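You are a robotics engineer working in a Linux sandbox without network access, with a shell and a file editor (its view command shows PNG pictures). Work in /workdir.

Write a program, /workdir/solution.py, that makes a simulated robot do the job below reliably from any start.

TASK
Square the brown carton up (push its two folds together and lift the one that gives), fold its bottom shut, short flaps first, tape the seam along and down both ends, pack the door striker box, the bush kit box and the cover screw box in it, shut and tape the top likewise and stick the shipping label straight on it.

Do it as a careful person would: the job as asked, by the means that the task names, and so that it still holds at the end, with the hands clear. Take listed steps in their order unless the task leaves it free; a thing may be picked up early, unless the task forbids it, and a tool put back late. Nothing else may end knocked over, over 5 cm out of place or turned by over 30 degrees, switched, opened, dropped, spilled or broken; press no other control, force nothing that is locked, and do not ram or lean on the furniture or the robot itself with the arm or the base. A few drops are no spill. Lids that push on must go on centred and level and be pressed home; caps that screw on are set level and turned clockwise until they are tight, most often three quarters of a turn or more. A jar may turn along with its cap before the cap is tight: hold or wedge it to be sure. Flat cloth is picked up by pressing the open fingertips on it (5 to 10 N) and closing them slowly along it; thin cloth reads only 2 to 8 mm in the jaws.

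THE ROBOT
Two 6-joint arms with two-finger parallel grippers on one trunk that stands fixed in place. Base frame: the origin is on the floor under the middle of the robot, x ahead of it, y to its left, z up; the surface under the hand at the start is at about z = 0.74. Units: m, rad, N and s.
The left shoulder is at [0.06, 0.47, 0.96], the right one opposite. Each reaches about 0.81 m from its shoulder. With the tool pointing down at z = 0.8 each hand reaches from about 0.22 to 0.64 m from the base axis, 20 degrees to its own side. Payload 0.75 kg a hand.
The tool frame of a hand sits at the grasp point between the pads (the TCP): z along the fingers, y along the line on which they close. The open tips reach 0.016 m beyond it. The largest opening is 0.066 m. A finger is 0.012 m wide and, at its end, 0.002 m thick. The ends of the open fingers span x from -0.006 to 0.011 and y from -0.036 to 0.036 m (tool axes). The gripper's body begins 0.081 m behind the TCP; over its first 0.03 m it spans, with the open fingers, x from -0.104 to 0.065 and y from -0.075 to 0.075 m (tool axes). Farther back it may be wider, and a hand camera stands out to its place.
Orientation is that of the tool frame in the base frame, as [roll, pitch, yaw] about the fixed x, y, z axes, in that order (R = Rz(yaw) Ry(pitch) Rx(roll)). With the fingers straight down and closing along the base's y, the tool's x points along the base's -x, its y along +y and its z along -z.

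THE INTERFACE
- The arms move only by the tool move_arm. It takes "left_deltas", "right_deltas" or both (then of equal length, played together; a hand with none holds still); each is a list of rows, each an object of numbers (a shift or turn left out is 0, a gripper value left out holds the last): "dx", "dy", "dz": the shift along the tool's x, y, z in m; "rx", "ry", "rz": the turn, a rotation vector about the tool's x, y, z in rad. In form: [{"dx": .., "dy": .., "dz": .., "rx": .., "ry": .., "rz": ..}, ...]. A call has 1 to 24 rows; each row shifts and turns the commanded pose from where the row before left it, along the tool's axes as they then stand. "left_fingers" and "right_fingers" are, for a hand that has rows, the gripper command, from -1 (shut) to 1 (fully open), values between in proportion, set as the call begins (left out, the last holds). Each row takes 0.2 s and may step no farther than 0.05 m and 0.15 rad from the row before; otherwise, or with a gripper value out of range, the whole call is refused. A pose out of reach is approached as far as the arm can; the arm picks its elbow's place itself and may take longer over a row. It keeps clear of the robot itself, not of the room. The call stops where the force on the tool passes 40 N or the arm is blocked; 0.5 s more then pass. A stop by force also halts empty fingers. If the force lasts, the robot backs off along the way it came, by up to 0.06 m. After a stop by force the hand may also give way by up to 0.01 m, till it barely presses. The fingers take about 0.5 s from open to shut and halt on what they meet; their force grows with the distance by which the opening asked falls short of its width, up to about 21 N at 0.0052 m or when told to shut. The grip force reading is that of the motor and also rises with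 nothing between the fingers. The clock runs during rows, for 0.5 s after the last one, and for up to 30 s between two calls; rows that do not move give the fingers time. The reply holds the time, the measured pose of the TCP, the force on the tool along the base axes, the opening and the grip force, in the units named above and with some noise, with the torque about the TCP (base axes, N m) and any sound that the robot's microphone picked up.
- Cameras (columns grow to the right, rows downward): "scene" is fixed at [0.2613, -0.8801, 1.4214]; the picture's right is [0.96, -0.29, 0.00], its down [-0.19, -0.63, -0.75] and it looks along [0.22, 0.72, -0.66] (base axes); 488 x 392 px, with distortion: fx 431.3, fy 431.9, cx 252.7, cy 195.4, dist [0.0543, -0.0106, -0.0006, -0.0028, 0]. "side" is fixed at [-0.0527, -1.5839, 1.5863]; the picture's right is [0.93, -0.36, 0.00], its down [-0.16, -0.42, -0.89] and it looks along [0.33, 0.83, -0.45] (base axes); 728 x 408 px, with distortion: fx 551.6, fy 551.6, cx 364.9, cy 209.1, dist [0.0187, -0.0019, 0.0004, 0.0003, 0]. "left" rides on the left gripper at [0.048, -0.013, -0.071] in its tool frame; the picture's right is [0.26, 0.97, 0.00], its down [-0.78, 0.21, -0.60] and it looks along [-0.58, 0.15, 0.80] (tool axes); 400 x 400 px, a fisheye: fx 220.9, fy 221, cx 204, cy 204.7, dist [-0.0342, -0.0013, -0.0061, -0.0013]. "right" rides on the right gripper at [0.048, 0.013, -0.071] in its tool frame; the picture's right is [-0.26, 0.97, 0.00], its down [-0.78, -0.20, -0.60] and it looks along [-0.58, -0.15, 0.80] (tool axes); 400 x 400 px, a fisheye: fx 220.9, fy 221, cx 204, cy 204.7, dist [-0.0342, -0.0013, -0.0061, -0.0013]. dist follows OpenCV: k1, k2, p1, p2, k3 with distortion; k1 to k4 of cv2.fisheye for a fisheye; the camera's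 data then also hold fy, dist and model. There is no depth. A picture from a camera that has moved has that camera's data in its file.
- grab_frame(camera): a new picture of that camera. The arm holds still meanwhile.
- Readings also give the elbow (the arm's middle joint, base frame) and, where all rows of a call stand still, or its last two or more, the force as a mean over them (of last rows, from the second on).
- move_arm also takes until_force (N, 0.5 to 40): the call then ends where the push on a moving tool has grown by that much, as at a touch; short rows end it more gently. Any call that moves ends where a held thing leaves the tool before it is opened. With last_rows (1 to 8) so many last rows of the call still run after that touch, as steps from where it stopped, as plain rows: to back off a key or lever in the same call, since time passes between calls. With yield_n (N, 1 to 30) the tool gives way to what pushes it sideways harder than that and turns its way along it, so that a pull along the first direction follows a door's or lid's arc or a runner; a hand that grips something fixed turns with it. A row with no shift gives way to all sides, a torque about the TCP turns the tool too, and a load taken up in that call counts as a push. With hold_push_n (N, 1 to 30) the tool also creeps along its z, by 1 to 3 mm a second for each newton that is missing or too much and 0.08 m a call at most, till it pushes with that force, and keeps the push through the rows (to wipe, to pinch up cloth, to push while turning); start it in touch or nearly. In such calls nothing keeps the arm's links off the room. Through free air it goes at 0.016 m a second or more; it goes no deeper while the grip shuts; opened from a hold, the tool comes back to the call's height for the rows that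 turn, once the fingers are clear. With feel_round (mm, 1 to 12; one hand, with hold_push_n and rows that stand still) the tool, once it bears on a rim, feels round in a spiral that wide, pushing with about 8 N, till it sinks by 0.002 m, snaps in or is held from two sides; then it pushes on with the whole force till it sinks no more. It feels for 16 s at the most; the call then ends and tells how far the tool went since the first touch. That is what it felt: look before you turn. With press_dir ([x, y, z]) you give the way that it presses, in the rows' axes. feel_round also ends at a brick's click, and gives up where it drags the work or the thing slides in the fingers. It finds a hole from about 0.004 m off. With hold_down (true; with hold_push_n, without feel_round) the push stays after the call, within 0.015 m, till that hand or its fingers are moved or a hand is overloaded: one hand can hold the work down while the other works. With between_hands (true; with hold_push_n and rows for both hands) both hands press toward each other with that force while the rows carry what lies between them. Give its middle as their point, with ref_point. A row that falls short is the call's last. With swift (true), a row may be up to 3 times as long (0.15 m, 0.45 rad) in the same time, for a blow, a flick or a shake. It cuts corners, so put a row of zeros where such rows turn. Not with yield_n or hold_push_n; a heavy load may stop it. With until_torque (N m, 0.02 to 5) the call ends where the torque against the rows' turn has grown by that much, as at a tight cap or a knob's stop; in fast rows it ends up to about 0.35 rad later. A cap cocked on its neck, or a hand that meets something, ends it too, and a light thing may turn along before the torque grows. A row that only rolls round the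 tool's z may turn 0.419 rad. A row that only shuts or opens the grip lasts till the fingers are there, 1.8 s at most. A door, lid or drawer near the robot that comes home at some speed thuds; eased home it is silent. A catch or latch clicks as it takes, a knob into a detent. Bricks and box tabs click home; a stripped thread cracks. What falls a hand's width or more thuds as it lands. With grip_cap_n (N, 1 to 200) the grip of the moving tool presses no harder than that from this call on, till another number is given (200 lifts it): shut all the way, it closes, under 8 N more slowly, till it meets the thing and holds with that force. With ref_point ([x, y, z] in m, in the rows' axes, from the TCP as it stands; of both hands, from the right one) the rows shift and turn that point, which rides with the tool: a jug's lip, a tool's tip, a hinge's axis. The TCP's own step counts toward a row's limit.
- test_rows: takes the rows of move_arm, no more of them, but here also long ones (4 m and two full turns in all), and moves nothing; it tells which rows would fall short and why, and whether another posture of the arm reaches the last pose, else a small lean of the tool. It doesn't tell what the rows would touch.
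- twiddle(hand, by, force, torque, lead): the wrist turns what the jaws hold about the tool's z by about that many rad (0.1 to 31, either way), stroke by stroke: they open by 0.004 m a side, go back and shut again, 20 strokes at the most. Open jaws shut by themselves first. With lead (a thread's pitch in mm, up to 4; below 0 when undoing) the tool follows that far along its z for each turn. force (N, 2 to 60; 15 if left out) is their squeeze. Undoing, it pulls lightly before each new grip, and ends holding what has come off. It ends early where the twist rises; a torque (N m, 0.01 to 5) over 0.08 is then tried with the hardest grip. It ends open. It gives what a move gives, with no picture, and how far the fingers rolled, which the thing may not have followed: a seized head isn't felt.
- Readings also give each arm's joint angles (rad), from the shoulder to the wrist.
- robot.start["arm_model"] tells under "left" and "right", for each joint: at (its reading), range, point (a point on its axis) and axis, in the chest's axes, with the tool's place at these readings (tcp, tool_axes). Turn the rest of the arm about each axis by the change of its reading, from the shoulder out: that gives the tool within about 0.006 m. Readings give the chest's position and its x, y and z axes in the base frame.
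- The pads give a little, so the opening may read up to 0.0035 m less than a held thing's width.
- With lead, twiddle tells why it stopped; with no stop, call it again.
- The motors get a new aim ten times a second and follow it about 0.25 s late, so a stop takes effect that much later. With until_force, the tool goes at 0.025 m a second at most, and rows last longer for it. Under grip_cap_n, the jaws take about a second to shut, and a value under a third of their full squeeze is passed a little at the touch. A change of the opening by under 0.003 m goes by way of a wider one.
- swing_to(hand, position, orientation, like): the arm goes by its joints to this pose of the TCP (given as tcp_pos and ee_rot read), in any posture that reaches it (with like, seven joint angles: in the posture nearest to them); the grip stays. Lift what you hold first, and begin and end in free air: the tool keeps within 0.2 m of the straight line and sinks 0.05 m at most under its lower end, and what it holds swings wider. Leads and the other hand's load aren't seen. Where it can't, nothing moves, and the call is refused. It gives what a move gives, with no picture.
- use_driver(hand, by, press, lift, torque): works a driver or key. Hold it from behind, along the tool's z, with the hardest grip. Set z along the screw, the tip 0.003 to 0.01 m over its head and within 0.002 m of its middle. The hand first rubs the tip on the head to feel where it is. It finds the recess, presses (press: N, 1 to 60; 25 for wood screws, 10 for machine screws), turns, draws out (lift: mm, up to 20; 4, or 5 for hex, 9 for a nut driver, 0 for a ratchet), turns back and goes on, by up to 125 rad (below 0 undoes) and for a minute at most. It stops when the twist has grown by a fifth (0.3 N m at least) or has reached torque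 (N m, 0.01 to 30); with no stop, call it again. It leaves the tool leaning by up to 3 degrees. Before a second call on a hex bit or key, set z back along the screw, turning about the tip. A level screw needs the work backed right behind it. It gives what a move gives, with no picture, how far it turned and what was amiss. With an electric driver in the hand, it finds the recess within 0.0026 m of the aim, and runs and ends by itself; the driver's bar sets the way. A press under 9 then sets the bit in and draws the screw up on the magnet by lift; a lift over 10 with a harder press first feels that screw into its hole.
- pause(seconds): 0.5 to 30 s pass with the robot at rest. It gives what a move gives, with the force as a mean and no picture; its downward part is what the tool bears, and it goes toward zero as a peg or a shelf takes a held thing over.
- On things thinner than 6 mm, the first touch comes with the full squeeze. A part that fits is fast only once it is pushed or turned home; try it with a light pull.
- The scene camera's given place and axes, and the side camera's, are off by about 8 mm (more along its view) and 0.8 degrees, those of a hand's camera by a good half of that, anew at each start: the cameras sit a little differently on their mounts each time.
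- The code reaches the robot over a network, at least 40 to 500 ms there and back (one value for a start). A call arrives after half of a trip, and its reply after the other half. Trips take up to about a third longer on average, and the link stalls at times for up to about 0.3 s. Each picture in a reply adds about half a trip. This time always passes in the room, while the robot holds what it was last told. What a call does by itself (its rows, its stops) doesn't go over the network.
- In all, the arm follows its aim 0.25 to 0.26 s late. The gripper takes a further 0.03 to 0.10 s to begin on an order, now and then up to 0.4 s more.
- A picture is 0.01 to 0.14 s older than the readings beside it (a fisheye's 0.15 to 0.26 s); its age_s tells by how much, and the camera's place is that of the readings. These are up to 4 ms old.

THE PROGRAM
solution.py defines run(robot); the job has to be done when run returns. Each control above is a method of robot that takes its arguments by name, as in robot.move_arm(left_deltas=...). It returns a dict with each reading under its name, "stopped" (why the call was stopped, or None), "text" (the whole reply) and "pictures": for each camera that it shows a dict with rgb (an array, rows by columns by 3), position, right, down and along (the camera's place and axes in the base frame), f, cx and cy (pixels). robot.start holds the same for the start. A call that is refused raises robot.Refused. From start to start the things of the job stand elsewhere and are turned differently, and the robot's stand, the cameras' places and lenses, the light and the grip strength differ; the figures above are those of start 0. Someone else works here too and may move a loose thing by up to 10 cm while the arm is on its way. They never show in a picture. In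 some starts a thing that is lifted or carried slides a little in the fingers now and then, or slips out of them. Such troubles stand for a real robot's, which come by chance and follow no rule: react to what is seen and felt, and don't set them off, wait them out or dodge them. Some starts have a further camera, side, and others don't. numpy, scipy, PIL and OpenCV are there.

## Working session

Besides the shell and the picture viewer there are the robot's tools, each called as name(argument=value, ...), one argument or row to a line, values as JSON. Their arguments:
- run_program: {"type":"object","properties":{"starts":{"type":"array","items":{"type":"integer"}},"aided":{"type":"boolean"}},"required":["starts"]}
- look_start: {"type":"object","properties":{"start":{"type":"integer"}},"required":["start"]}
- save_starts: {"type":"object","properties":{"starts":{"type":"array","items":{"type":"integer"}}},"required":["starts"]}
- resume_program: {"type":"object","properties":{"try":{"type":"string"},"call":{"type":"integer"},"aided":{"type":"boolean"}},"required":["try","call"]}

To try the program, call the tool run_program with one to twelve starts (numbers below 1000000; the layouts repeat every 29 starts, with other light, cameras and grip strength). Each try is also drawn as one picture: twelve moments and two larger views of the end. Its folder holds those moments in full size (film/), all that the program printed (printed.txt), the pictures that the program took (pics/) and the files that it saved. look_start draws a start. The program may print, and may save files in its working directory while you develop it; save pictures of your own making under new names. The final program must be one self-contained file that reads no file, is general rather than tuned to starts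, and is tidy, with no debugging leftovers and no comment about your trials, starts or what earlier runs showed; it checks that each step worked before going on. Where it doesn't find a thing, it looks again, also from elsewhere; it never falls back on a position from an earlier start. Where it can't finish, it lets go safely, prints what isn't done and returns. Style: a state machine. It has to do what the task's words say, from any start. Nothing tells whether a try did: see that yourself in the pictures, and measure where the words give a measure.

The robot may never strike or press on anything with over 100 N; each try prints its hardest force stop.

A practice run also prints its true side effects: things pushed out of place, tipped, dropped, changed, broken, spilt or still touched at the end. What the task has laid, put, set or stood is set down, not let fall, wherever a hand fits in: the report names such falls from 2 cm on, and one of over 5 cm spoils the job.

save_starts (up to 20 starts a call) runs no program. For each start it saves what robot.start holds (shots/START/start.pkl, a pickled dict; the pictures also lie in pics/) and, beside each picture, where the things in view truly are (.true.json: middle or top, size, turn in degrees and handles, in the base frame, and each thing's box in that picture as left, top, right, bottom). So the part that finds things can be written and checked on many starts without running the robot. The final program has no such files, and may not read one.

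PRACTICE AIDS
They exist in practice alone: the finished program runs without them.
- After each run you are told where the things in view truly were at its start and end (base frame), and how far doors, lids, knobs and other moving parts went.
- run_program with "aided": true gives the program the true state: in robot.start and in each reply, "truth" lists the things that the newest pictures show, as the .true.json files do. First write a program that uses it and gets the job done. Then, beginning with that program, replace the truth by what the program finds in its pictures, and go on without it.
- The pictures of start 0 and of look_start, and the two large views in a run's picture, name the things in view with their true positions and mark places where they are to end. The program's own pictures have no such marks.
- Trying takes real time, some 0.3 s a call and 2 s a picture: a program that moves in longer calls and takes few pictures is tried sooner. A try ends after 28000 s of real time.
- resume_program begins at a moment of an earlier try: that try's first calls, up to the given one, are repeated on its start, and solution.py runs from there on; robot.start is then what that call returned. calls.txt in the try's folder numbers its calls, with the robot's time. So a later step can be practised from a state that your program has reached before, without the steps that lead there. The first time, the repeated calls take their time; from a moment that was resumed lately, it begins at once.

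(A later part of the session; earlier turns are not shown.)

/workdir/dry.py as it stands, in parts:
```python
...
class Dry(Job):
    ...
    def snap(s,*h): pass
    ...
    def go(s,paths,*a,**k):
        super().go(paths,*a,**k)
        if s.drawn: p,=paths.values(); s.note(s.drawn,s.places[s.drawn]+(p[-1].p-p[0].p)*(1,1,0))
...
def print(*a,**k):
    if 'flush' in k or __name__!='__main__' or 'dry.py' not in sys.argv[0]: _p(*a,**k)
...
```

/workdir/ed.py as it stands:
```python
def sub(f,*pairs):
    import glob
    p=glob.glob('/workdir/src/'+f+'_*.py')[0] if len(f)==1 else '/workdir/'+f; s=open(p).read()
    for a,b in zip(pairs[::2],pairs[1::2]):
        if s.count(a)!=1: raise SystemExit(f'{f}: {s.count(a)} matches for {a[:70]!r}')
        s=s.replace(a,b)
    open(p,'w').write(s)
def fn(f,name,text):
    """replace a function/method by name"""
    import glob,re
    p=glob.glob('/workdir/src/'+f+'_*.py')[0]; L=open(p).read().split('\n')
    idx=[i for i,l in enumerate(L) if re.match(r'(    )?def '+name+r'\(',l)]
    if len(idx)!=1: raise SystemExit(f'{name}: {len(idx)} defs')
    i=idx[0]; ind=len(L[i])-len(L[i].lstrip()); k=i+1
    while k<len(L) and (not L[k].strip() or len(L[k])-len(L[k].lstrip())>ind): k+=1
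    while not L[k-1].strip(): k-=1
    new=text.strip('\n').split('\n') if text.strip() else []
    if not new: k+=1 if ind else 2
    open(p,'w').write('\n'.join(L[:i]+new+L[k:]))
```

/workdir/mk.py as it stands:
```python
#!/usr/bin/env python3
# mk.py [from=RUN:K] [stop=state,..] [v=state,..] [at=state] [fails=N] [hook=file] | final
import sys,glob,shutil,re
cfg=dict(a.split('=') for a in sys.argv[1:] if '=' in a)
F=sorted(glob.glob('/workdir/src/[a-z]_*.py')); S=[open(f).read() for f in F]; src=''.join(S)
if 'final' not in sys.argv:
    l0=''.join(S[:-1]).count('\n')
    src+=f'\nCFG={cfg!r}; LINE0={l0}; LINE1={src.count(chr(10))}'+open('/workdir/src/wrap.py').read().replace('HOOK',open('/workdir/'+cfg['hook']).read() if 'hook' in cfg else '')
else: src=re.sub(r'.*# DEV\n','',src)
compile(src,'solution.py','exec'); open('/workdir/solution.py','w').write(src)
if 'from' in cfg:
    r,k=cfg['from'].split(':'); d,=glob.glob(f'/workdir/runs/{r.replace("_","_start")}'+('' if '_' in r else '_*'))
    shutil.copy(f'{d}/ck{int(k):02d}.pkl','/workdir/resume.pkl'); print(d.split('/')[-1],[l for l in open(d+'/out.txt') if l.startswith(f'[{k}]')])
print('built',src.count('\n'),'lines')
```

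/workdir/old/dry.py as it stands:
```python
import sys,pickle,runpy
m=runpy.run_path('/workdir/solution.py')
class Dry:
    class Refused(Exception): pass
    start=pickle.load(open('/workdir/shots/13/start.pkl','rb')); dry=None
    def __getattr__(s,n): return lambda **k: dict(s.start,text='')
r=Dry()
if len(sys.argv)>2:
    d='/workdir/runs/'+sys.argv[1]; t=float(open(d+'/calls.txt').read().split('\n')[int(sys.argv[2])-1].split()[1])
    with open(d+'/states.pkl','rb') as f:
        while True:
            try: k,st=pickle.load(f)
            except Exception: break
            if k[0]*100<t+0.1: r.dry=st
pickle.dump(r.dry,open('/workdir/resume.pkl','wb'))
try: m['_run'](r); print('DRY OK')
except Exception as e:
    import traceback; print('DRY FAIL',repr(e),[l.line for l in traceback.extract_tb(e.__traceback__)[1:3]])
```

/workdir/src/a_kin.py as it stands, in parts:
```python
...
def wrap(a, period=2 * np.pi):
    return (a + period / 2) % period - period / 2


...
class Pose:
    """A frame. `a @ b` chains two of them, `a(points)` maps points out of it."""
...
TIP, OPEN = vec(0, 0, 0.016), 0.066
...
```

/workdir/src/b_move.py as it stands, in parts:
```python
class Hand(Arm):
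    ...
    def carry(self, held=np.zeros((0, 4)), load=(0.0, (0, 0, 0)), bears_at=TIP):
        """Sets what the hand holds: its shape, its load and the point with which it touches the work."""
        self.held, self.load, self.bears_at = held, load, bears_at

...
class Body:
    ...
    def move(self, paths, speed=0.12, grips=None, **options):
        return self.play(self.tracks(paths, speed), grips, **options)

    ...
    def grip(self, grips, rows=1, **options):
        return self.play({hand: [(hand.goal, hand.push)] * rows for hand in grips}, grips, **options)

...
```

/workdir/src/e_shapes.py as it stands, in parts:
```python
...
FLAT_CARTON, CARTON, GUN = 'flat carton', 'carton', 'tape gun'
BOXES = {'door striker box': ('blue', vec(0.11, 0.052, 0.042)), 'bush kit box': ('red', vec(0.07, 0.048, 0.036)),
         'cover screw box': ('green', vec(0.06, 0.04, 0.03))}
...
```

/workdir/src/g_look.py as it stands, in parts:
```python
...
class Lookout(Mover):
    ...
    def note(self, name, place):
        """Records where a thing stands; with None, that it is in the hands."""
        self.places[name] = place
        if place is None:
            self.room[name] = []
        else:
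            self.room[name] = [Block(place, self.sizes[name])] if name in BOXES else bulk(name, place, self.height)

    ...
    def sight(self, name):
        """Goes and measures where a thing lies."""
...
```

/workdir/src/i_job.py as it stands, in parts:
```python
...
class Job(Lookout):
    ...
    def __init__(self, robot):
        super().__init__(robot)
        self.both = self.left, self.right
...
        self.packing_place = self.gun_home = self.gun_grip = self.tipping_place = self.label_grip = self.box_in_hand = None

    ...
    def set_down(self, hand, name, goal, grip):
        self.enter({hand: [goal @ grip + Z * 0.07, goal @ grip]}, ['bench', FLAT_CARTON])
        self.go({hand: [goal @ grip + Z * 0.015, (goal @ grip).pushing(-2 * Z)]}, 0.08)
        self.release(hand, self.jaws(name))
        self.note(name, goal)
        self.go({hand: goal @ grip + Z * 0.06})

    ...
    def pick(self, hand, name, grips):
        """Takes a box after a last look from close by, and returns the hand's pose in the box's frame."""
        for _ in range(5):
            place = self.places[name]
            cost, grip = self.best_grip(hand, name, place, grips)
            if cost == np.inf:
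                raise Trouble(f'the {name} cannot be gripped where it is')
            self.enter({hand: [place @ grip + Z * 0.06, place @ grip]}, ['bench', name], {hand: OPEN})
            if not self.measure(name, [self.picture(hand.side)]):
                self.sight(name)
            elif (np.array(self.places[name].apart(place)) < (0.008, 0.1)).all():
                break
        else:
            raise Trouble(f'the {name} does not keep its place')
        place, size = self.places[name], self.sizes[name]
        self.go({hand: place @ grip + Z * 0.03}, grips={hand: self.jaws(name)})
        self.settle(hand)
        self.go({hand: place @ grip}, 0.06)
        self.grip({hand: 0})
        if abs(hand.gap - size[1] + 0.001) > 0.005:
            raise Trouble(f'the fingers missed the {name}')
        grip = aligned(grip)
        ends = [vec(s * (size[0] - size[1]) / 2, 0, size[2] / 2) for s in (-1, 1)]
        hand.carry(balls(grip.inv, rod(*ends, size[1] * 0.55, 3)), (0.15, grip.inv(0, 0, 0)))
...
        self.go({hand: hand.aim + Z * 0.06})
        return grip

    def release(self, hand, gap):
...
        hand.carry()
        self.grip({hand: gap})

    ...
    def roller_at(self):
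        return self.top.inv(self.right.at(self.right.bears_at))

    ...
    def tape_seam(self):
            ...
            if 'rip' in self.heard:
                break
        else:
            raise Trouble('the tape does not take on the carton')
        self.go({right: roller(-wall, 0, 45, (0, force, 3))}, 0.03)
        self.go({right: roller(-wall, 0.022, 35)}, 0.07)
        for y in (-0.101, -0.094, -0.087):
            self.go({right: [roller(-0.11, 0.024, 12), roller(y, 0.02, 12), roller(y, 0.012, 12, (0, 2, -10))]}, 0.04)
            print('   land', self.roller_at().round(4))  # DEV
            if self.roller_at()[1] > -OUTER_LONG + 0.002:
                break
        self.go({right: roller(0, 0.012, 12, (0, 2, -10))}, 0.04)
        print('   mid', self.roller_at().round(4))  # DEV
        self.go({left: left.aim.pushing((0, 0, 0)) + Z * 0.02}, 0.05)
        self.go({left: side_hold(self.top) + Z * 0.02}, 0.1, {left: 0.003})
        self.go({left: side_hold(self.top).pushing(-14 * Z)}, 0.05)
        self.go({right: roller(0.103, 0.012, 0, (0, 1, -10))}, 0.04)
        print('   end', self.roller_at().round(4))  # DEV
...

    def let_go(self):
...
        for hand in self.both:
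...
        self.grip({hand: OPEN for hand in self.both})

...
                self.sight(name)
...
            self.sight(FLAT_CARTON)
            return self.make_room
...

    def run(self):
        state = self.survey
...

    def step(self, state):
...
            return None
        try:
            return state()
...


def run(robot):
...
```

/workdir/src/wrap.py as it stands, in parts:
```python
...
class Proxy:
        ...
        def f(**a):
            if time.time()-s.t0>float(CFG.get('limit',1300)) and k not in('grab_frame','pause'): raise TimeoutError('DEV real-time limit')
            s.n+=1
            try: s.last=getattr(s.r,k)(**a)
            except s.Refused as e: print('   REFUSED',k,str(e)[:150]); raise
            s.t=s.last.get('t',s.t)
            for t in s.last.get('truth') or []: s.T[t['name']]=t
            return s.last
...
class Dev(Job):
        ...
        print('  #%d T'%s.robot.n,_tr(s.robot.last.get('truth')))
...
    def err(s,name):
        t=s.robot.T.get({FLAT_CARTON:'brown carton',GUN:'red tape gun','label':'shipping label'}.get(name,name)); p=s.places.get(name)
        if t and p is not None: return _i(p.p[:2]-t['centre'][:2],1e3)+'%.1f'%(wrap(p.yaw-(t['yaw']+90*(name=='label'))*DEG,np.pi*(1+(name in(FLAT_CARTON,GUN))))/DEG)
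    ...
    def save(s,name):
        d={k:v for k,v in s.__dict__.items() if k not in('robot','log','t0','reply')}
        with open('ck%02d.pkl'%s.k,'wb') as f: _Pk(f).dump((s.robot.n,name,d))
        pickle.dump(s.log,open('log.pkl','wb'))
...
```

```bash
cd /workdir; export OMP_NUM_THREADS=1 OPENBLAS_NUM_THREADS=1; python3 - <<'E'
from ed import *
sub('i',"self.packed, self.setbacks = [], Counter()","self.packed, self.visits, self.setbacks = [], Counter(), Counter()",
"self.tipping_place = self.label_grip = None","self.tipping_place = self.label_grip = self.box_in_hand = None",
"""        self.room[name] = []
        self.go({hand: hand.aim + Z * 0.06})
""","""        self.room[name], self.box_in_hand = [], (hand, name, place, grip)
        self.go({hand: hand.aim + Z * 0.06})
""","""        hand.push = np.zeros(3)
        hand.carry()
""","""        hand.push, self.box_in_hand = np.zeros(3), None
        hand.carry()
""")
fn('i','let_go','''
    def let_go(self):
        """Puts a box back that is still held, and takes the hands off the work."""
        if self.box_in_hand and self.box_in_hand[0].gap > 0.02:
            self.set_down(*self.box_in_hand)
        for hand in self.both:
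            self.release(hand, max(hand.gap, 0.02))
            self.move({hand: hand.aim @ Pose(-Z * 0.03) + Z * 0.02}, 0.05)
        self.grip({hand: OPEN for hand in self.both})

    def recover(self):
        self.let_go()
        for name in BOXES:
            if name in self.room and not self.room[name] and name not in self.packed:
                self.sight(name)
        if self.failed in (self.make_room, self.square_up) and self.places[FLAT_CARTON]:
            self.sight(FLAT_CARTON)
            return self.make_room
        return self.failed if self.failed in (self.survey, self.pack) else None
''')
fn('i','step','''
    def step(self, state):
        name = state.__name__
        self.visits[name] += 1
        if self.visits[name] > 16 or self.setbacks[name] > 4:
            return None
        try:
            return state()
        except Trouble as trouble:
            print(f'{name}: {trouble}')
            self.trouble()  # DEV
            self.setbacks[name] += 1
            if state != self.recover:
                self.failed = state
            return self.recover if self.failed in (self.survey, self.make_room, self.square_up, self.pack) else None
''')
sub('src/wrap.py',"    def err(s,name):","""    def trouble(s):
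        print('   at',[(f.name,f.lineno-LINE0) for f in traceback.extract_tb(sys.exc_info()[2])][1:4]); s.snap(*s.fixed,*HANDS); s.k+=1; s.save('trouble'); print('[%d] trouble #%d'%(s.k,s.robot.n))
    def err(s,name):""")
sub('i',"""            print('   land', self.roller_at().round(4))  # DEV
""","""            print('   land', self.roller_at().round(4))  # DEV
""")
E
sed -i "s/ or any('heard' in l or 'short' in l for l in extra)/ or any('heard' in l and l.replace('rip','').strip(' ,')!='heard:' or 'short' in l for l in extra)/" src/wrap.py
./mk.py fails=4 limit=2400 v=tape_seam,fold_long_flaps,square_up,turn_over,pack; python3 dry.py 18
```

```text
built 2144 lines
18 OK park-ld t794 p70 cpu16
```

run_program(
  starts=[29,30,33,34,36,38,13,45,49,51,56,54],
  aided=true,
)

```text
start 29: the program ran to its end; ended at 1160 s after 559 calls; force stops 0; side effects: none; picture: runs/077_start29/film.png
truly, at the start (base frame, m): brown carton middle [0.421, -0.169, 0.742], turned -71.0 degrees; door striker box middle [0.302, 0.037, 0.761], turned -89.0 degrees; brown carton inside top [0.379, -0.183, 0.818], turned -71.0 degrees; bush kit box middle [0.442, 0.157, 0.758], turned 55.0 degrees; cover screw box middle [0.448, 0.008, 0.755], turned 100.0 degrees; shipping label middle [0.594, -0.036, 0.815], turned -75.0 degrees; brown carton left bottom flap middle [0.329, -0.164, 0.748], turned to 0.0 degrees (shut 90.0, open 0.0); brown carton front bottom flap middle [0.337, -0.198, 0.742], turned to 0.0 degrees (shut 90.0, open 0.0); brown carton left wall middle [0.409, -0.135, 0.748], turned to 2.0 degrees (shut 90.0, open 0.0); brown carton back bottom flap middle [0.387, -0.34, 0.751], turned to 0.0 degrees (shut 90.0, open 0.0); brown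 carton back wall middle [0.471, -0.31, 0.751], turned to 178.0 degrees (shut 90.0, open 0.0); brown carton left top flap middle [0.489, -0.107, 0.748], turned to 0.0 degrees (shut 90.0, open 0.0); brown carton right bottom flap middle [0.402, -0.371, 0.744], turned to -0.0 degrees (shut 90.0, open 0.0); brown carton front top flap middle [0.504, -0.139, 0.742], turned to 0.0 degrees (shut 90.0, open 0.0); brown carton right wall middle [0.482, -0.343, 0.744], turned to 2.0 degrees (shut 90.0, open 0.0); brown carton back top flap middle [0.554, -0.28, 0.751], turned to 0.0 degrees (shut 90.0, open 0.0)
truly, at the end (base frame, m): brown carton middle [0.438, -0.047, 0.792], turned -59.0 degrees; shipping label middle [0.404, -0.066, 0.845], turned -150.0 degrees; brown carton front top flap middle [0.405, -0.066, 0.843], turned to 90.3 degrees (shut 90.0, open 0.0); brown carton left top flap middle [0.337, -0.024, 0.839], turned to 90.0 degrees (shut 90.0, open 0.0); brown carton right top flap middle [0.41, -0.152, 0.839], turned to 90.0 degrees (shut 90.0, open 0.0); brown carton back top flap middle [0.342, -0.111, 0.843], turned to 89.9 degrees (shut 90.0, open 0.0); brown carton left wall middle [0.316, 0.007, 0.792], turned to 87.8 degrees (shut 90.0, open 0.0); brown carton front bottom flap middle [0.405, -0.066, 0.742], turned to 90.0 degrees (shut 90.0, open 0.0); brown carton right wall middle [0.431, -0.184, 0.792], turned to 87.8 degrees (shut 90.0, open 0.0); label feeder middle [0.626, -0.028, 0.777], turned -74.0 degrees; brown carton back wall middle [0.309, -0.13, 0.792], turned to 92.2 degrees (shut 90.0, open 0.0)
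truly, parts that move: brown carton left bottom flap turns from 90 (shut) to 0 (open) degrees: 0 at the start, 0 to 126.8 on the way, 89.7 at the end; brown carton front bottom flap turns from 90 (shut) to 0 (open) degrees: 0 at the start, -1.5 to 90.3 on the way, 90 at the end; brown carton left wall turns from 90 (shut) to 0 (open) degrees: 2 at the start, 2 to 129.1 on the way, 87.8 at the end; brown carton back bottom flap turns from 90 (shut) to 0 (open) degrees: 0 at the start, -1.4 to 90.3 on the way, 90 at the end; brown carton back wall turns from 90 (shut) to 0 (open) degrees: 178 at the start, 50.9 to 178 on the way, 92.2 at the end; brown carton left top flap turns from 90 (shut) to 0 (open) degrees: 0 at the start, 0 to 123 on the way, 90 at the end; brown carton right bottom flap turns from 90 (shut) to 0 (open) degrees: -0 at the start, -0 to 126.8 on the way, 89.7 at the end; brown carton front top flap turns from 90 (shut) to 0 (open) degrees: 0 at the start, -0.4 to 90.3 on the way, 90.3 at the end

start 30: the program ran to its end; ended at 290 s after 172 calls; force stops 0; side effects: none; picture: runs/077_start30/film.png
truly, at the start (base frame, m): brown carton middle [0.477, -0.159, 0.742], turned -74.0 degrees; door striker box middle [0.307, 0.004, 0.761], turned 104.0 degrees; brown carton inside top [0.434, -0.171, 0.818], turned -74.0 degrees; bush kit box middle [0.451, 0.019, 0.758], turned -63.0 degrees; cover screw box middle [0.493, 0.157, 0.755], turned -55.0 degrees; shipping label middle [0.63, 0.077, 0.815], turned -60.0 degrees; brown carton front bottom flap middle [0.391, -0.183, 0.742], turned to 0.0 degrees (shut 90.0, open 0.0); brown carton left bottom flap middle [0.386, -0.148, 0.748], turned to 0.0 degrees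 (shut 90.0, open 0.0); brown carton back bottom flap middle [0.432, -0.327, 0.751], turned to 0.0 degrees (shut 90.0, open 0.0); brown carton left wall middle [0.467, -0.125, 0.748], turned to 2.0 degrees (shut 90.0, open 0.0); brown carton right bottom flap middle [0.445, -0.36, 0.744], turned to -0.0 degrees (shut 90.0, open 0.0); brown carton back wall middle [0.517, -0.303, 0.751], turned to 178.0 degrees (shut 90.0, open 0.0); brown carton left top flap middle [0.549, -0.102, 0.748], turned to 0.0 degrees (shut 90.0, open 0.0); brown carton right wall middle [0.527, -0.337, 0.744], turned to 2.0 degrees (shut 90.0, open 0.0); label feeder middle [0.658, 0.094, 0.777], turned -60.0 degrees; brown carton front top flap middle [0.562, -0.135, 0.742], turned to 0.0 degrees (shut 90.0, open 0.0)
truly, at the end (base frame, m): brown carton middle [0.297, -0.09, 0.866], turned -90.0 degrees; door striker box middle [0.34, 0.222, 0.761], turned 0.0 degrees; brown carton inside top [0.374, -0.09, 0.911], turned -90.0 degrees; bush kit box middle [0.46, 0.299, 0.758], turned 136.0 degrees; cover screw box middle [0.517, 0.202, 0.755], turned 136.0 degrees; shipping label middle [0.63, 0.077, 0.815], turned -60.0 degrees; brown carton left bottom flap middle [0.375, 0.022, 0.951], turned to 0.4 degrees (shut 90.0, open 0.0); brown carton right bottom flap middle [0.373, -0.201, 0.951], turned to -0.0 degrees (shut 90.0, open 0.0); brown carton back bottom flap middle [0.451, -0.089, 0.955], turned to 0.0 degrees (shut 90.0, open 0.0); brown carton left wall middle [0.375, 0.023, 0.866], turned to 90.5 degrees (shut 90.0, open 0.0); brown carton front bottom flap middle [0.297, -0.09, 0.955], turned to 0.0 degrees (shut 90.0, open 0.0); brown carton right wall middle [0.374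, -0.201, 0.866], turned to 90.5 degrees (shut 90.0, open 0.0); brown carton back wall middle [0.451, -0.089, 0.866], turned to 89.5 degrees (shut 90.0, open 0.0); brown carton left top flap middle [0.375, 0.023, 0.782], turned to 0.0 degrees (shut 90.0, open 0.0); brown carton right top flap middle [0.373, -0.201, 0.782], turned to -0.1 degrees (shut 90.0, open 0.0); brown carton front top flap middle [0.297, -0.09, 0.778], turned to 0.4 degrees (shut 90.0, open 0.0)
truly, parts that move: brown carton front bottom flap turns from 90 (shut) to 0 (open) degrees: 0 at the start, 0 to 0 on the way, 0 at the end; brown carton left bottom flap turns from 90 (shut) to 0 (open) degrees: 0 at the start, 0 to 0.4 on the way, 0.4 at the end; brown carton back bottom flap turns from 90 (shut) to 0 (open) degrees: 0 at the start, 0 to 0 on the way, 0 at the end; brown carton left wall turns from 90 (shut) to 0 (open) degrees: 2 at the start, 2 to 128.6 on the way, 90.5 at the end; brown carton right bottom flap turns from 90 (shut) to 0 (open) degrees: -0 at the start, -0 to -0 on the way, -0 at the end; brown carton back wall turns from 90 (shut) to 0 (open) degrees: 178 at the start, 51.4 to 178 on the way, 89.5 at the end; brown carton left top flap turns from 90 (shut) to 0 (open) degrees: 0 at the start, 0 to 0 on the way, 0 at the end; brown carton right wall turns from 90 (shut) to 0 (open) degrees: 2 at the start, 2 to 128.6 on the way, 90.5 at the end

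start 33: the program ran to its end; ended at 956 s after 521 calls; force stops 0; side effects: none; picture: runs/077_start33/film.png
truly, at the start (base frame, m): brown carton middle [0.381, -0.057, 0.742], turned -4.0 degrees; door striker box middle [0.364, 0.204, 0.761], turned -123.0 degrees; brown carton inside top [0.378, -0.102, 0.818], turned -4.0 degrees; bush kit box middle [0.53, 0.183, 0.758], turned 144.0 degrees; cover screw box middle [0.484, 0.34, 0.755], turned 58.0 degrees; shipping label middle [0.653, 0.192, 0.815], turned -103.0 degrees; brown carton left wall middle [0.346, -0.055, 0.748], turned to 2.0 degrees (shut 90.0, open 0.0); brown carton left bottom flap middle [0.34, -0.139, 0.748], turned to 0.0 degrees (shut 90.0, open 0.0); brown carton front bottom flap middle [0.375, -0.146, 0.742], turned to 0.0 degrees (shut 90.0, open 0.0); brown carton left top flap middle [0.352, 0.03, 0.748], turned to 0.0 degrees (shut 90.0, open 0.0); brown carton front top flap middle [0.387, 0.032, 0.742], turned to 0.0 degrees (shut 90.0, open 0.0); brown carton back wall middle [0.531, -0.067, 0.751], turned to 178.0 degrees (shut 90.0, open 0.0); brown carton back bottom flap middle [0.525, -0.156, 0.751], turned to 0.0 degrees (shut 90.0, open 0.0); label feeder middle [0.685, 0.184, 0.777], turned -103.0 degrees; brown carton back top flap middle [0.537, 0.021, 0.751], turned to 0.0 degrees (shut 90.0, open 0.0); brown carton right bottom flap middle [0.56, -0.155, 0.744], turned to -0.0 degrees (shut 90.0, open 0.0)
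truly, at the end (base frame, m): brown carton middle [0.446, -0.045, 0.792], turned -63.0 degrees; door striker box middle [0.414, -0.136, 0.768], turned 28.0 degrees; brown carton inside top [0.378, -0.081, 0.748], turned -63.0 degrees; bush kit box middle [0.375, -0.013, 0.765], turned -152.0 degrees; cover screw box middle [0.407, -0.067, 0.758], turned 28.0 degrees; shipping label middle [0.409, -0.06, 0.845], turned -154.0 degrees
truly, parts that move: brown carton left wall turns from 90 (shut) to 0 (open) degrees: 2 at the start, 2 to 129 on the way, 88 at the end; brown carton left bottom flap turns from 90 (shut) to 0 (open) degrees: 0 at the start, 0 to 125.8 on the way, 89.7 at the end; brown carton front bottom flap turns from 90 (shut) to 0 (open) degrees: 0 at the start, 0 to 90.3 on the way, 90 at the end; brown carton left top flap turns from 90 (shut) to 0 (open) degrees: 0 at the start, 0 to 123.6 on the way, 90 at the end; brown carton front top flap turns from 90 (shut) to 0 (open) degrees: 0 at the start, -0.2 to 90.3 on the way, 90.3 at the end; brown carton back wall turns from 90 (shut) to 0 (open) degrees: 178 at the start, 51 to 178 on the way, 92 at the end; brown carton back bottom flap turns from 90 (shut) to 0 (open) degrees: 0 at the start, -0.2 to 90.3 on the way, 90 at the end; brown carton back top flap turns from 90 (shut) to 0 (open) degrees: 0 at the start, -0.6 to 90.3 on the way, 89.9 at the end

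start 34: the program ran to its end; ended at 608 s after 325 calls; force stops 0; side effects: none; picture: runs/077_start34/film.png
truly, at the start (base frame, m): brown carton middle [0.409, -0.189, 0.742], turned -38.0 degrees; door striker box middle [0.411, 0.091, 0.761], turned 72.0 degrees; brown carton inside top [0.382, -0.224, 0.818], turned -38.0 degrees; bush kit box middle [0.529, -0.011, 0.758], turned 60.0 degrees; cover screw box middle [0.308, 0.203, 0.755], turned -159.0 degrees; shipping label middle [0.61, 0.164, 0.815], turned -61.0 degrees; brown carton front bottom flap middle [0.355, -0.259, 0.742], turned to 0.0 degrees (shut 90.0, open 0.0); brown carton left wall middle [0.382, -0.167, 0.748], turned to 2.0 degrees (shut 90.0, open 0.0); brown carton left bottom flap middle [0.329, -0.234, 0.748], turned to 0.0 degrees (shut 90.0, open 0.0); brown carton back wall middle [0.527, -0.281, 0.751], turned to 178.0 degrees (shut 90.0, open 0.0); brown carton back bottom flap middle [0.473, -0.351, 0.751], turned to 0.0 degrees (shut 90.0, open 0.0); brown carton front top flap middle [0.464, -0.119, 0.742], turned to 0.0 degrees (shut 90.0, open 0.0); brown carton left top flap middle [0.434, -0.1, 0.748], turned to 0.0 degrees (shut 90.0, open 0.0); brown carton back top flap middle [0.582, -0.211, 0.751], turned to 0.0 degrees (shut 90.0, open 0.0); brown carton right top flap middle [0.607, -0.236, 0.744], turned to -0.0 degrees (shut 90.0, open 0.0); red tape gun middle [0.484, -0.516, 0.769], turned 10.0 degrees
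truly, at the end (base frame, m): brown carton middle [0.437, -0.125, 0.742], turned -74.0 degrees; door striker box middle [0.442, 0.219, 0.761], turned 0.0 degrees; brown carton inside top [0.394, -0.137, 0.818], turned -74.0 degrees; bush kit box middle [0.321, 0.318, 0.758], turned -90.0 degrees; cover screw box middle [0.308, 0.203, 0.755], turned -159.0 degrees; shipping label middle [0.61, 0.164, 0.815], turned -61.0 degrees; brown carton left bottom flap middle [0.346, -0.115, 0.748], turned to 0.2 degrees (shut 90.0, open 0.0); brown carton left wall middle [0.427, -0.091, 0.748], turned to 2.0 degrees (shut 90.0, open 0.0); brown carton front bottom flap middle [0.352, -0.149, 0.742], turned to 0.1 degrees (shut 90.0, open 0.0); brown carton back bottom flap middle [0.394, -0.293, 0.751], turned to 0.4 degrees (shut 90.0, open 0.0); brown carton left top flap middle [0.509, -0.067, 0.748], turned to 0.3 degrees (shut 90.0, open 0.0); brown carton front top flap middle [0.523, -0.1, 0.742], turned to 0.1 degrees (shut 90.0, open 0.0); brown carton back wall middle [0.479, -0.269, 0.751], turned to 178.0 degrees (shut 90.0, open 0.0); brown carton back top flap middle [0.564, -0.244, 0.751], turned to 0.0 degrees (shut 90.0, open 0.0); red tape gun middle [0.484, -0.516, 0.769], turned 10.0 degrees; label feeder middle [0.639, 0.18, 0.777], turned -61.0 degrees
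truly, parts that move: brown carton front bottom flap turns from 90 (shut) to 0 (open) degrees: 0 at the start, 0 to 0.1 on the way, 0.1 at the end; brown carton left wall turns from 90 (shut) to 0 (open) degrees: 2 at the start, 2 to 2 on the way, 2 at the end; brown carton left bottom flap turns from 90 (shut) to 0 (open) degrees: 0 at the start, 0 to 0.4 on the way, 0.2 at the end; brown carton back wall turns from 90 (shut) to 0 (open) degrees: 178 at the start, 178 to 178 on the way, 178 at the end; brown carton back bottom flap turns from 90 (shut) to 0 (open) degrees: 0 at the start, 0 to 0.6 on the way, 0.4 at the end; brown carton front top flap turns from 90 (shut) to 0 (open) degrees: 0 at the start, 0 to 0.1 on the way, 0.1 at the end; brown carton left top flap turns from 90 (shut) to 0 (open) degrees: 0 at the start, 0 to 0.3 on the way, 0.3 at the end; brown carton back top flap turns from 90 (shut) to 0 (open) degrees: 0 at the start, 0 to 0 on the way, 0 at the end

start 36: the program ran to its end; ended at 532 s after 305 calls; force stops 1, the hardest at 44 N; side effects: sp carton left is still touched; picture: runs/077_start36/film.png
truly, at the start (base frame, m): brown carton middle [0.511, -0.05, 0.742], turned -91.0 degrees; door striker box middle [0.326, 0.18, 0.761], turned 179.0 degrees; brown carton inside top [0.467, -0.049, 0.818], turned -91.0 degrees; bush kit box middle [0.449, 0.121, 0.758], turned 2.0 degrees; cover screw box middle [0.612, 0.145, 0.755], turned -166.0 degrees; shipping label middle [0.541, 0.253, 0.815], turned -77.0 degrees; label feeder middle [0.573, 0.261, 0.777], turned -77.0 degrees; brown carton front bottom flap middle [0.423, -0.048, 0.742], turned to 0.0 degrees (shut 90.0, open 0.0); brown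 carton left bottom flap middle [0.427, -0.013, 0.748], turned to 0.0 degrees (shut 90.0, open 0.0); brown carton back bottom flap middle [0.42, -0.198, 0.751], turned to 0.0 degrees (shut 90.0, open 0.0); brown carton right bottom flap middle [0.423, -0.233, 0.744], turned to -0.0 degrees (shut 90.0, open 0.0); brown carton left wall middle [0.512, -0.015, 0.748], turned to 2.0 degrees (shut 90.0, open 0.0); brown carton back wall middle [0.508, -0.2, 0.751], turned to 178.0 degrees (shut 90.0, open 0.0); brown carton right wall middle [0.508, -0.235, 0.744], turned to 2.0 degrees (shut 90.0, open 0.0)
truly, at the end (base frame, m): brown carton middle [0.44, 0.005, 0.792], turned -92.0 degrees; door striker box middle [0.292, 0.264, 0.761], turned 90.0 degrees; bush kit box middle [0.392, 0.304, 0.758], turned -90.0 degrees; cover screw box middle [0.468, 0.358, 0.755], turned 78.0 degrees; shipping label middle [0.541, 0.253, 0.815], turned -77.0 degrees; brown carton left top flap middle [0.366, 0.116, 0.877], turned to 0.0 degrees (shut 90.0, open 0.0); brown carton right top flap middle [0.36, -0.108, 0.877], turned to 0.0 degrees (shut 90.0, open 0.0); brown carton left wall middle [0.366, 0.116, 0.792], turned to 88.0 degrees (shut 90.0, open 0.0); brown carton right wall middle [0.36, -0.108, 0.792], turned to 88.0 degrees (shut 90.0, open 0.0); brown carton left bottom flap middle [0.366, 0.078, 0.745], turned to 89.8 degrees (shut 90.0, open 0.0); brown carton front top flap middle [0.439, 0.005, 0.881], turned to 1.2 degrees (shut 90.0, open 0.0); brown carton back top flap middle [0.286, 0.004, 0.881], turned to 0.0 degrees (shut 90.0, open 0.0); brown carton back wall middle [0.286, 0.004, 0.792], turned to 92.1 degrees (shut 90.0, open 0.0); brown carton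 front bottom flap middle [0.402, 0.006, 0.742], turned to 90.0 degrees (shut 90.0, open 0.0); brown carton back bottom flap middle [0.324, 0.003, 0.742], turned to 90.1 degrees (shut 90.0, open 0.0); label feeder middle [0.573, 0.261, 0.777], turned -77.0 degrees
truly, parts that move: brown carton front bottom flap turns from 90 (shut) to 0 (open) degrees: 0 at the start, 0 to 90.3 on the way, 90 at the end; brown carton left bottom flap turns from 90 (shut) to 0 (open) degrees: 0 at the start, 0 to 127 on the way, 89.8 at the end; brown carton back bottom flap turns from 90 (shut) to 0 (open) degrees: 0 at the start, 0 to 90.3 on the way, 90.1 at the end; brown carton right bottom flap turns from 90 (shut) to 0 (open) degrees: -0 at the start, -0 to 127.2 on the way, 89.8 at the end; brown carton left wall turns from 90 (shut) to 0 (open) degrees: 2 at the start, 2 to 129.4 on the way, 88 at the end; brown carton back wall turns from 90 (shut) to 0 (open) degrees: 178 at the start, 50.6 to 178 on the way, 92.1 at the end; brown carton right wall turns from 90 (shut) to 0 (open) degrees: 2 at the start, 2 to 129.4 on the way, 88 at the end; brown carton left top flap turns from 90 (shut) to 0 (open) degrees: 0 at the start, 0 to 0 on the way, 0 at the end

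start 38: the program ran to its end; ended at 579 s after 364 calls; force stops 0; side effects: none; picture: runs/077_start38/film.png
truly, at the start (base frame, m): door striker box middle [0.343, 0.218, 0.761], turned 108.0 degrees; brown carton inside top [0.358, -0.144, 0.818], turned -85.0 degrees; bush kit box middle [0.407, 0.068, 0.758], turned 161.0 degrees; cover screw box middle [0.487, 0.19, 0.755], turned -140.0 degrees; shipping label middle [0.575, 0.057, 0.815], turned -123.0 degrees; brown carton back wall middle [0.416, -0.29, 0.751], turned to 178.0 degrees (shut 90.0, open 0.0); brown carton back top flap middle [0.504, -0.282, 0.751], turned to 0.0 degrees (shut 90.0, open 0.0); brown carton right wall middle [0.419, -0.325, 0.744], turned to 2.0 degrees (shut 90.0, open 0.0); brown carton back bottom flap middle [0.327, -0.297, 0.751], turned to 0.0 degrees (shut 90.0, open 0.0); brown carton left wall middle [0.399, -0.105, 0.748], turned to 2.0 degrees (shut 90.0, open 0.0); brown carton front top flap middle [0.491, -0.132, 0.742], turned to 0.0 degrees (shut 90.0, open 0.0); brown carton right top flap middle [0.503, -0.317, 0.744], turned to -0.0 degrees (shut 90.0, open 0.0); brown carton left top flap middle [0.484, -0.098, 0.748], turned to 0.0 degrees (shut 90.0, open 0.0); brown carton front bottom flap middle [0.314, -0.148, 0.742], turned to 0.0 degrees (shut 90.0, open 0.0); brown carton right bottom flap middle [0.334, -0.332, 0.744], turned to -0.0 degrees (shut 90.0, open 0.0); brown carton left bottom flap middle [0.315, -0.113, 0.748], turned to 0.0 degrees (shut 90.0, open 0.0)
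truly, at the end (base frame, m): brown carton middle [0.324, 0.001, 0.895], turned -89.0 degrees; door striker box middle [0.343, 0.218, 0.761], turned 108.0 degrees; bush kit box middle [0.444, 0.278, 0.758], turned -45.0 degrees; cover screw box middle [0.487, 0.19, 0.755], turned -140.0 degrees; shipping label middle [0.575, 0.057, 0.815], turned -123.0 degrees; brown carton left top flap middle [0.238, 0.11, 0.818], turned to 0.0 degrees (shut 90.0, open 0.0); brown carton left wall middle [0.323, 0.111, 0.818], turned to 88.5 degrees (shut 90.0, open 0.0); brown carton front top flap middle [0.235, 0.0, 0.895], turned to 1.0 degrees (shut 90.0, open 0.0); brown carton right top flap middle [0.241, -0.114, 0.819], turned to -0.0 degrees (shut 90.0, open 0.0); brown carton right wall middle [0.326, -0.112, 0.819], turned to 88.5 degrees (shut 90.0, open 0.0); brown carton right bottom flap middle [0.372, -0.074, 0.818], turned to 89.9 degrees (shut 90.0, open 0.0); brown carton front bottom flap middle [0.375, 0.002, 0.857], turned to 90.2 degrees (shut 90.0, open 0.0); brown carton back bottom flap middle [0.375, -0.002, 0.78], turned to 90.1 degrees (shut 90.0, open 0.0); brown carton back top flap middle [0.236, -0.004, 0.743], turned to 1.2 degrees (shut 90.0, open 0.0); brown carton back wall middle [0.324, -0.002, 0.742], turned to 91.5 degrees (shut 90.0, open 0.0); label feeder middle [0.602, 0.039, 0.777], turned -123.0 degrees
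truly, parts that move: brown carton back wall turns from 90 (shut) to 0 (open) degrees: 178 at the start, 50.9 to 178 on the way, 91.5 at the end; brown carton back top flap turns from 90 (shut) to 0 (open) degrees: 0 at the start, -0.8 to 1.2 on the way, 1.2 at the end; brown carton right wall turns from 90 (shut) to 0 (open) degrees: 2 at the start, 2 to 129.1 on the way, 88.5 at the end; brown carton back bottom flap turns from 90 (shut) to 0 (open) degrees: 0 at the start, 0 to 90.3 on the way, 90.1 at the end; brown carton left wall turns from 90 (shut) to 0 (open) degrees: 2 at the start, 2 to 129.1 on the way, 88.5 at the end; brown carton front top flap turns from 90 (shut) to 0 (open) degrees: 0 at the start, -0.1 to 1.1 on the way, 1 at the end; brown carton right top flap turns from 90 (shut) to 0 (open) degrees: -0 at the start, -0 to -0 on the way, -0 at the end; brown carton left top flap turns from 90 (shut) to 0 (open) degrees: 0 at the start, 0 to 0 on the way, 0 at the end

start 13: the program ran to its end; ended at 467 s after 250 calls; force stops 0; side effects: none; picture: runs/077_start13/film.png
truly, at the start (base frame, m): brown carton middle [0.44, -0.125, 0.742], turned -90.0 degrees; door striker box middle [0.323, 0.072, 0.761], turned -169.0 degrees; brown carton inside top [0.395, -0.125, 0.818], turned -90.0 degrees; bush kit box middle [0.507, 0.082, 0.758], turned -10.0 degrees; cover screw box middle [0.472, 0.201, 0.755], turned -42.0 degrees; shipping label middle [0.588, 0.13, 0.815], turned -90.0 degrees; brown carton left bottom flap middle [0.355, -0.09, 0.748], turned to 0.0 degrees (shut 90.0, open 0.0); brown carton front bottom flap middle [0.351, -0.125, 0.742], turned to 0.0 degrees (shut 90.0, open 0.0);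 brown carton left wall middle [0.44, -0.09, 0.748], turned to 2.0 degrees (shut 90.0, open 0.0); brown carton back bottom flap middle [0.351, -0.275, 0.751], turned to 0.0 degrees (shut 90.0, open 0.0); brown carton back wall middle [0.44, -0.275, 0.751], turned to 178.0 degrees (shut 90.0, open 0.0); brown carton right bottom flap middle [0.355, -0.31, 0.744], turned to -0.0 degrees (shut 90.0, open 0.0); brown carton left top flap middle [0.525, -0.09, 0.748], turned to 0.0 degrees (shut 90.0, open 0.0); brown carton right wall middle [0.44, -0.31, 0.744], turned to 2.0 degrees (shut 90.0, open 0.0); brown carton front top flap middle [0.529, -0.125, 0.742], turned to 0.0 degrees (shut 90.0, open 0.0); brown carton back top flap middle [0.529, -0.275, 0.751], turned to 0.0 degrees (shut 90.0, open 0.0)
truly, at the end (base frame, m): brown carton middle [0.424, -0.127, 0.742], turned -83.0 degrees; door striker box middle [0.326, 0.246, 0.761], turned 90.0 degrees; brown carton inside top [0.379, -0.132, 0.818], turned -83.0 degrees; bush kit box middle [0.547, 0.275, 0.758], turned 135.0 degrees; cover screw box middle [0.472, 0.201, 0.755], turned -42.0 degrees; shipping label middle [0.588, 0.13, 0.815], turned -90.0 degrees; brown carton left wall middle [0.42, -0.092, 0.748], turned to 2.0 degrees (shut 90.0, open 0.0); brown carton left bottom flap middle [0.335, -0.102, 0.748], turned to 0.0 degrees (shut 90.0, open 0.0); brown carton front bottom flap middle [0.336, -0.137, 0.742], turned to 0.1 degrees (shut 90.0, open 0.0); brown carton back bottom flap middle [0.353, -0.286, 0.751], turned to 0.0 degrees (shut 90.0, open 0.0); brown carton left top flap middle [0.504, -0.082, 0.748], turned to 0.0 degrees (shut 90.0, open 0.0); brown carton right bottom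 flap middle [0.361, -0.321, 0.744], turned to -0.0 degrees (shut 90.0, open 0.0); brown carton front top flap middle [0.512, -0.116, 0.742], turned to 0.0 degrees (shut 90.0, open 0.0); brown carton back wall middle [0.442, -0.276, 0.751], turned to 178.0 degrees (shut 90.0, open 0.0); brown carton right wall middle [0.446, -0.311, 0.744], turned to 2.0 degrees (shut 90.0, open 0.0); brown carton back top flap middle [0.53, -0.265, 0.751], turned to 0.0 degrees (shut 90.0, open 0.0)
truly, parts that move: brown carton left bottom flap turns from 90 (shut) to 0 (open) degrees: 0 at the start, 0 to 0 on the way, 0 at the end; brown carton front bottom flap turns from 90 (shut) to 0 (open) degrees: 0 at the start, 0 to 0.1 on the way, 0.1 at the end; brown carton left wall turns from 90 (shut) to 0 (open) degrees: 2 at the start, 2 to 2 on the way, 2 at the end; brown carton back bottom flap turns from 90 (shut) to 0 (open) degrees: 0 at the start, 0 to 0 on the way, 0 at the end; brown carton back wall turns from 90 (shut) to 0 (open) degrees: 178 at the start, 178 to 178 on the way, 178 at the end; brown carton right bottom flap turns from 90 (shut) to 0 (open) degrees: -0 at the start, -0 to -0 on the way, -0 at the end; brown carton left top flap turns from 90 (shut) to 0 (open) degrees: 0 at the start, 0 to 0 on the way, 0 at the end; brown carton right wall turns from 90 (shut) to 0 (open) degrees: 2 at the start, 2 to 2 on the way, 2 at the end

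start 45: the program ran to its end; ended at 540 s after 279 calls; force stops 0; side effects: none; picture: runs/077_start45/film.png
truly, at the start (base frame, m): brown carton middle [0.47, -0.289, 0.742], turned 11.0 degrees; door striker box middle [0.398, 0.023, 0.761], turned -18.0 degrees; brown carton inside top [0.479, -0.332, 0.818], turned 11.0 degrees; bush kit box middle [0.578, -0.025, 0.758], turned 17.0 degrees; cover screw box middle [0.394, 0.195, 0.755], turned -86.0 degrees; shipping label middle [0.614, 0.156, 0.815], turned -62.0 degrees; brown carton left bottom flap middle [0.452, -0.379, 0.748], turned to 0.0 degrees (shut 90.0, open 0.0); brown carton left wall middle [0.436, -0.295, 0.748], turned to 2.0 degrees (shut 90.0, open 0.0); brown carton front bottom flap middle [0.487, -0.376, 0.742], turned to 0.0 degrees (shut 90.0, open 0.0); brown carton left top flap middle [0.42, -0.212, 0.748], turned to 0.0 degrees (shut 90.0, open 0.0); brown carton front top flap middle [0.454, -0.201, 0.742], turned to 0.0 degrees (shut 90.0, open 0.0); brown carton back wall middle [0.618, -0.261, 0.751], turned to 178.0 degrees (shut 90.0, open 0.0); brown carton back bottom flap middle [0.634, -0.348, 0.751], turned to 0.0 degrees (shut 90.0, open 0.0); red tape gun middle [0.534, -0.566, 0.769], turned 10.0 degrees; brown carton back top flap middle [0.601, -0.174, 0.751], turned to 0.0 degrees (shut 90.0, open 0.0); label feeder middle [0.643, 0.171, 0.777], turned -62.0 degrees
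truly, at the end (base frame, m): brown carton middle [0.373, -0.279, 0.742], turned 5.0 degrees; door striker box middle [0.482, 0.275, 0.761], turned 135.0 degrees; brown carton inside top [0.377, -0.324, 0.818], turned 5.0 degrees; bush kit box middle [0.321, 0.298, 0.758], turned -90.0 degrees; cover screw box middle [0.394, 0.195, 0.755], turned -86.0 degrees; shipping label middle [0.614, 0.156, 0.815], turned -62.0 degrees; brown carton front top flap middle [0.365, -0.191, 0.742], turned to -0.0 degrees (shut 90.0, open 0.0); brown carton left top flap middle [0.331, -0.198, 0.748], turned to 0.4 degrees (shut 90.0, open 0.0); brown carton left bottom flap middle [0.345, -0.367, 0.748], turned to 0.2 degrees (shut 90.0, open 0.0); brown carton left wall middle [0.338, -0.282, 0.748], turned to 2.0 degrees (shut 90.0, open 0.0); brown carton front bottom flap middle [0.381, -0.368, 0.742], turned to 0.1 degrees (shut 90.0, open 0.0); brown carton back top flap middle [0.514, -0.178, 0.751], turned to 0.4 degrees (shut 90.0, open 0.0); brown carton back bottom flap middle [0.53, -0.355, 0.751], turned to 0.5 degrees (shut 90.0, open 0.0); brown carton back wall middle [0.522, -0.266, 0.751], turned to 178.0 degrees (shut 90.0, open 0.0); brown carton right bottom flap middle [0.565, -0.348, 0.744], turned to -0.0 degrees (shut 90.0, open 0.0); red tape gun middle [0.534, -0.566, 0.769], turned 10.0 degrees
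truly, parts that move: brown carton left bottom flap turns from 90 (shut) to 0 (open) degrees: 0 at the start, 0 to 0.4 on the way, 0.2 at the end; brown carton left wall turns from 90 (shut) to 0 (open) degrees: 2 at the start, 2 to 2 on the way, 2 at the end; brown carton front bottom flap turns from 90 (shut) to 0 (open) degrees: 0 at the start, 0 to 0.1 on the way, 0.1 at the end; brown carton left top flap turns from 90 (shut) to 0 (open) degrees: 0 at the start, 0 to 0.5 on the way, 0.4 at the end; brown carton front top flap turns from 90 (shut) to 0 (open) degrees: 0 at the start, -0.1 to 0.1 on the way, -0 at the end; brown carton back wall turns from 90 (shut) to 0 (open) degrees: 178 at the start, 178 to 178 on the way, 178 at the end; brown carton back bottom flap turns from 90 (shut) to 0 (open) degrees: 0 at the start, 0 to 0.7 on the way, 0.5 at the end; brown carton back top flap turns from 90 (shut) to 0 (open) degrees: 0 at the start, 0 to 0.5 on the way, 0.4 at the end

start 49: the program ran to its end; ended at 219 s after 159 calls; force stops 0; side effects: none; picture: runs/077_start49/film.png
truly, at the start (base frame, m): brown carton middle [0.51, -0.093, 0.742], turned -132.0 degrees; door striker box middle [0.347, 0.185, 0.761], turned 32.0 degrees; brown carton inside top [0.477, -0.063, 0.818], turned -132.0 degrees; bush kit box middle [0.477, 0.166, 0.758], turned -9.0 degrees; cover screw box middle [0.484, 0.303, 0.755], turned 127.0 degrees; shipping label middle [0.587, 0.221, 0.815], turned -112.0 degrees; brown carton back bottom flap middle [0.343, -0.144, 0.751], turned to 0.0 degrees (shut 90.0, open 0.0); brown carton right bottom flap middle [0.323, -0.173, 0.744], turned to -0.0 degrees (shut 90.0, open 0.0);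 brown carton front bottom flap middle [0.444, -0.033, 0.742], turned to 0.0 degrees (shut 90.0, open 0.0); brown carton left bottom flap middle [0.471, -0.01, 0.748], turned to 0.0 degrees (shut 90.0, open 0.0); brown carton back wall middle [0.409, -0.204, 0.751], turned to 178.0 degrees (shut 90.0, open 0.0); brown carton right wall middle [0.386, -0.23, 0.744], turned to 2.0 degrees (shut 90.0, open 0.0); brown carton left wall middle [0.534, -0.067, 0.748], turned to 2.0 degrees (shut 90.0, open 0.0); label feeder middle [0.618, 0.209, 0.777], turned -112.0 degrees; brown carton back top flap middle [0.475, -0.263, 0.751], turned to 0.0 degrees (shut 90.0, open 0.0); brown carton right top flap middle [0.449, -0.287, 0.744], turned to -0.0 degrees (shut 90.0, open 0.0)
truly, at the end (base frame, m): brown carton middle [0.51, -0.093, 0.742], turned -132.0 degrees; door striker box middle [0.347, 0.185, 0.761], turned 32.0 degrees; brown carton inside top [0.477, -0.063, 0.818], turned -132.0 degrees; bush kit box middle [0.356, 0.315, 0.758], turned 90.0 degrees; cover screw box middle [0.484, 0.303, 0.755], turned 127.0 degrees; shipping label middle [0.587, 0.221, 0.815], turned -112.0 degrees; brown carton left bottom flap middle [0.471, -0.01, 0.748], turned to 0.0 degrees (shut 90.0, open 0.0); brown carton front bottom flap middle [0.444, -0.033, 0.742], turned to 0.0 degrees (shut 90.0, open 0.0); brown carton back wall middle [0.409, -0.204, 0.751], turned to 178.0 degrees (shut 90.0, open 0.0); brown carton right wall middle [0.386, -0.23, 0.744], turned to 2.0 degrees (shut 90.0, open 0.0); brown carton back bottom flap middle [0.343, -0.144, 0.751], turned to 0.0 degrees (shut 90.0, open 0.0); brown carton right bottom flap middle [0.323, -0.173, 0.744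], turned to -0.0 degrees (shut 90.0, open 0.0); brown carton back top flap middle [0.475, -0.263, 0.751], turned to 0.0 degrees (shut 90.0, open 0.0); brown carton left wall middle [0.534, -0.067, 0.748], turned to 2.0 degrees (shut 90.0, open 0.0); brown carton right top flap middle [0.449, -0.287, 0.744], turned to -0.0 degrees (shut 90.0, open 0.0); brown carton left top flap middle [0.596, -0.124, 0.748], turned to 0.0 degrees (shut 90.0, open 0.0)
truly, parts that move: brown carton back bottom flap turns from 90 (shut) to 0 (open) degrees: 0 at the start, 0 to 0 on the way, 0 at the end; brown carton right bottom flap turns from 90 (shut) to 0 (open) degrees: -0 at the start, -0 to -0 on the way, -0 at the end; brown carton front bottom flap turns from 90 (shut) to 0 (open) degrees: 0 at the start, 0 to 0 on the way, 0 at the end; brown carton left bottom flap turns from 90 (shut) to 0 (open) degrees: 0 at the start, 0 to 0 on the way, 0 at the end; brown carton back wall turns from 90 (shut) to 0 (open) degrees: 178 at the start, 178 to 178 on the way, 178 at the end; brown carton right wall turns from 90 (shut) to 0 (open) degrees: 2 at the start, 2 to 2 on the way, 2 at the end; brown carton left wall turns from 90 (shut) to 0 (open) degrees: 2 at the start, 2 to 2 on the way, 2 at the end; brown carton back top flap turns from 90 (shut) to 0 (open) degrees: 0 at the start, 0 to 0 on the way, 0 at the end

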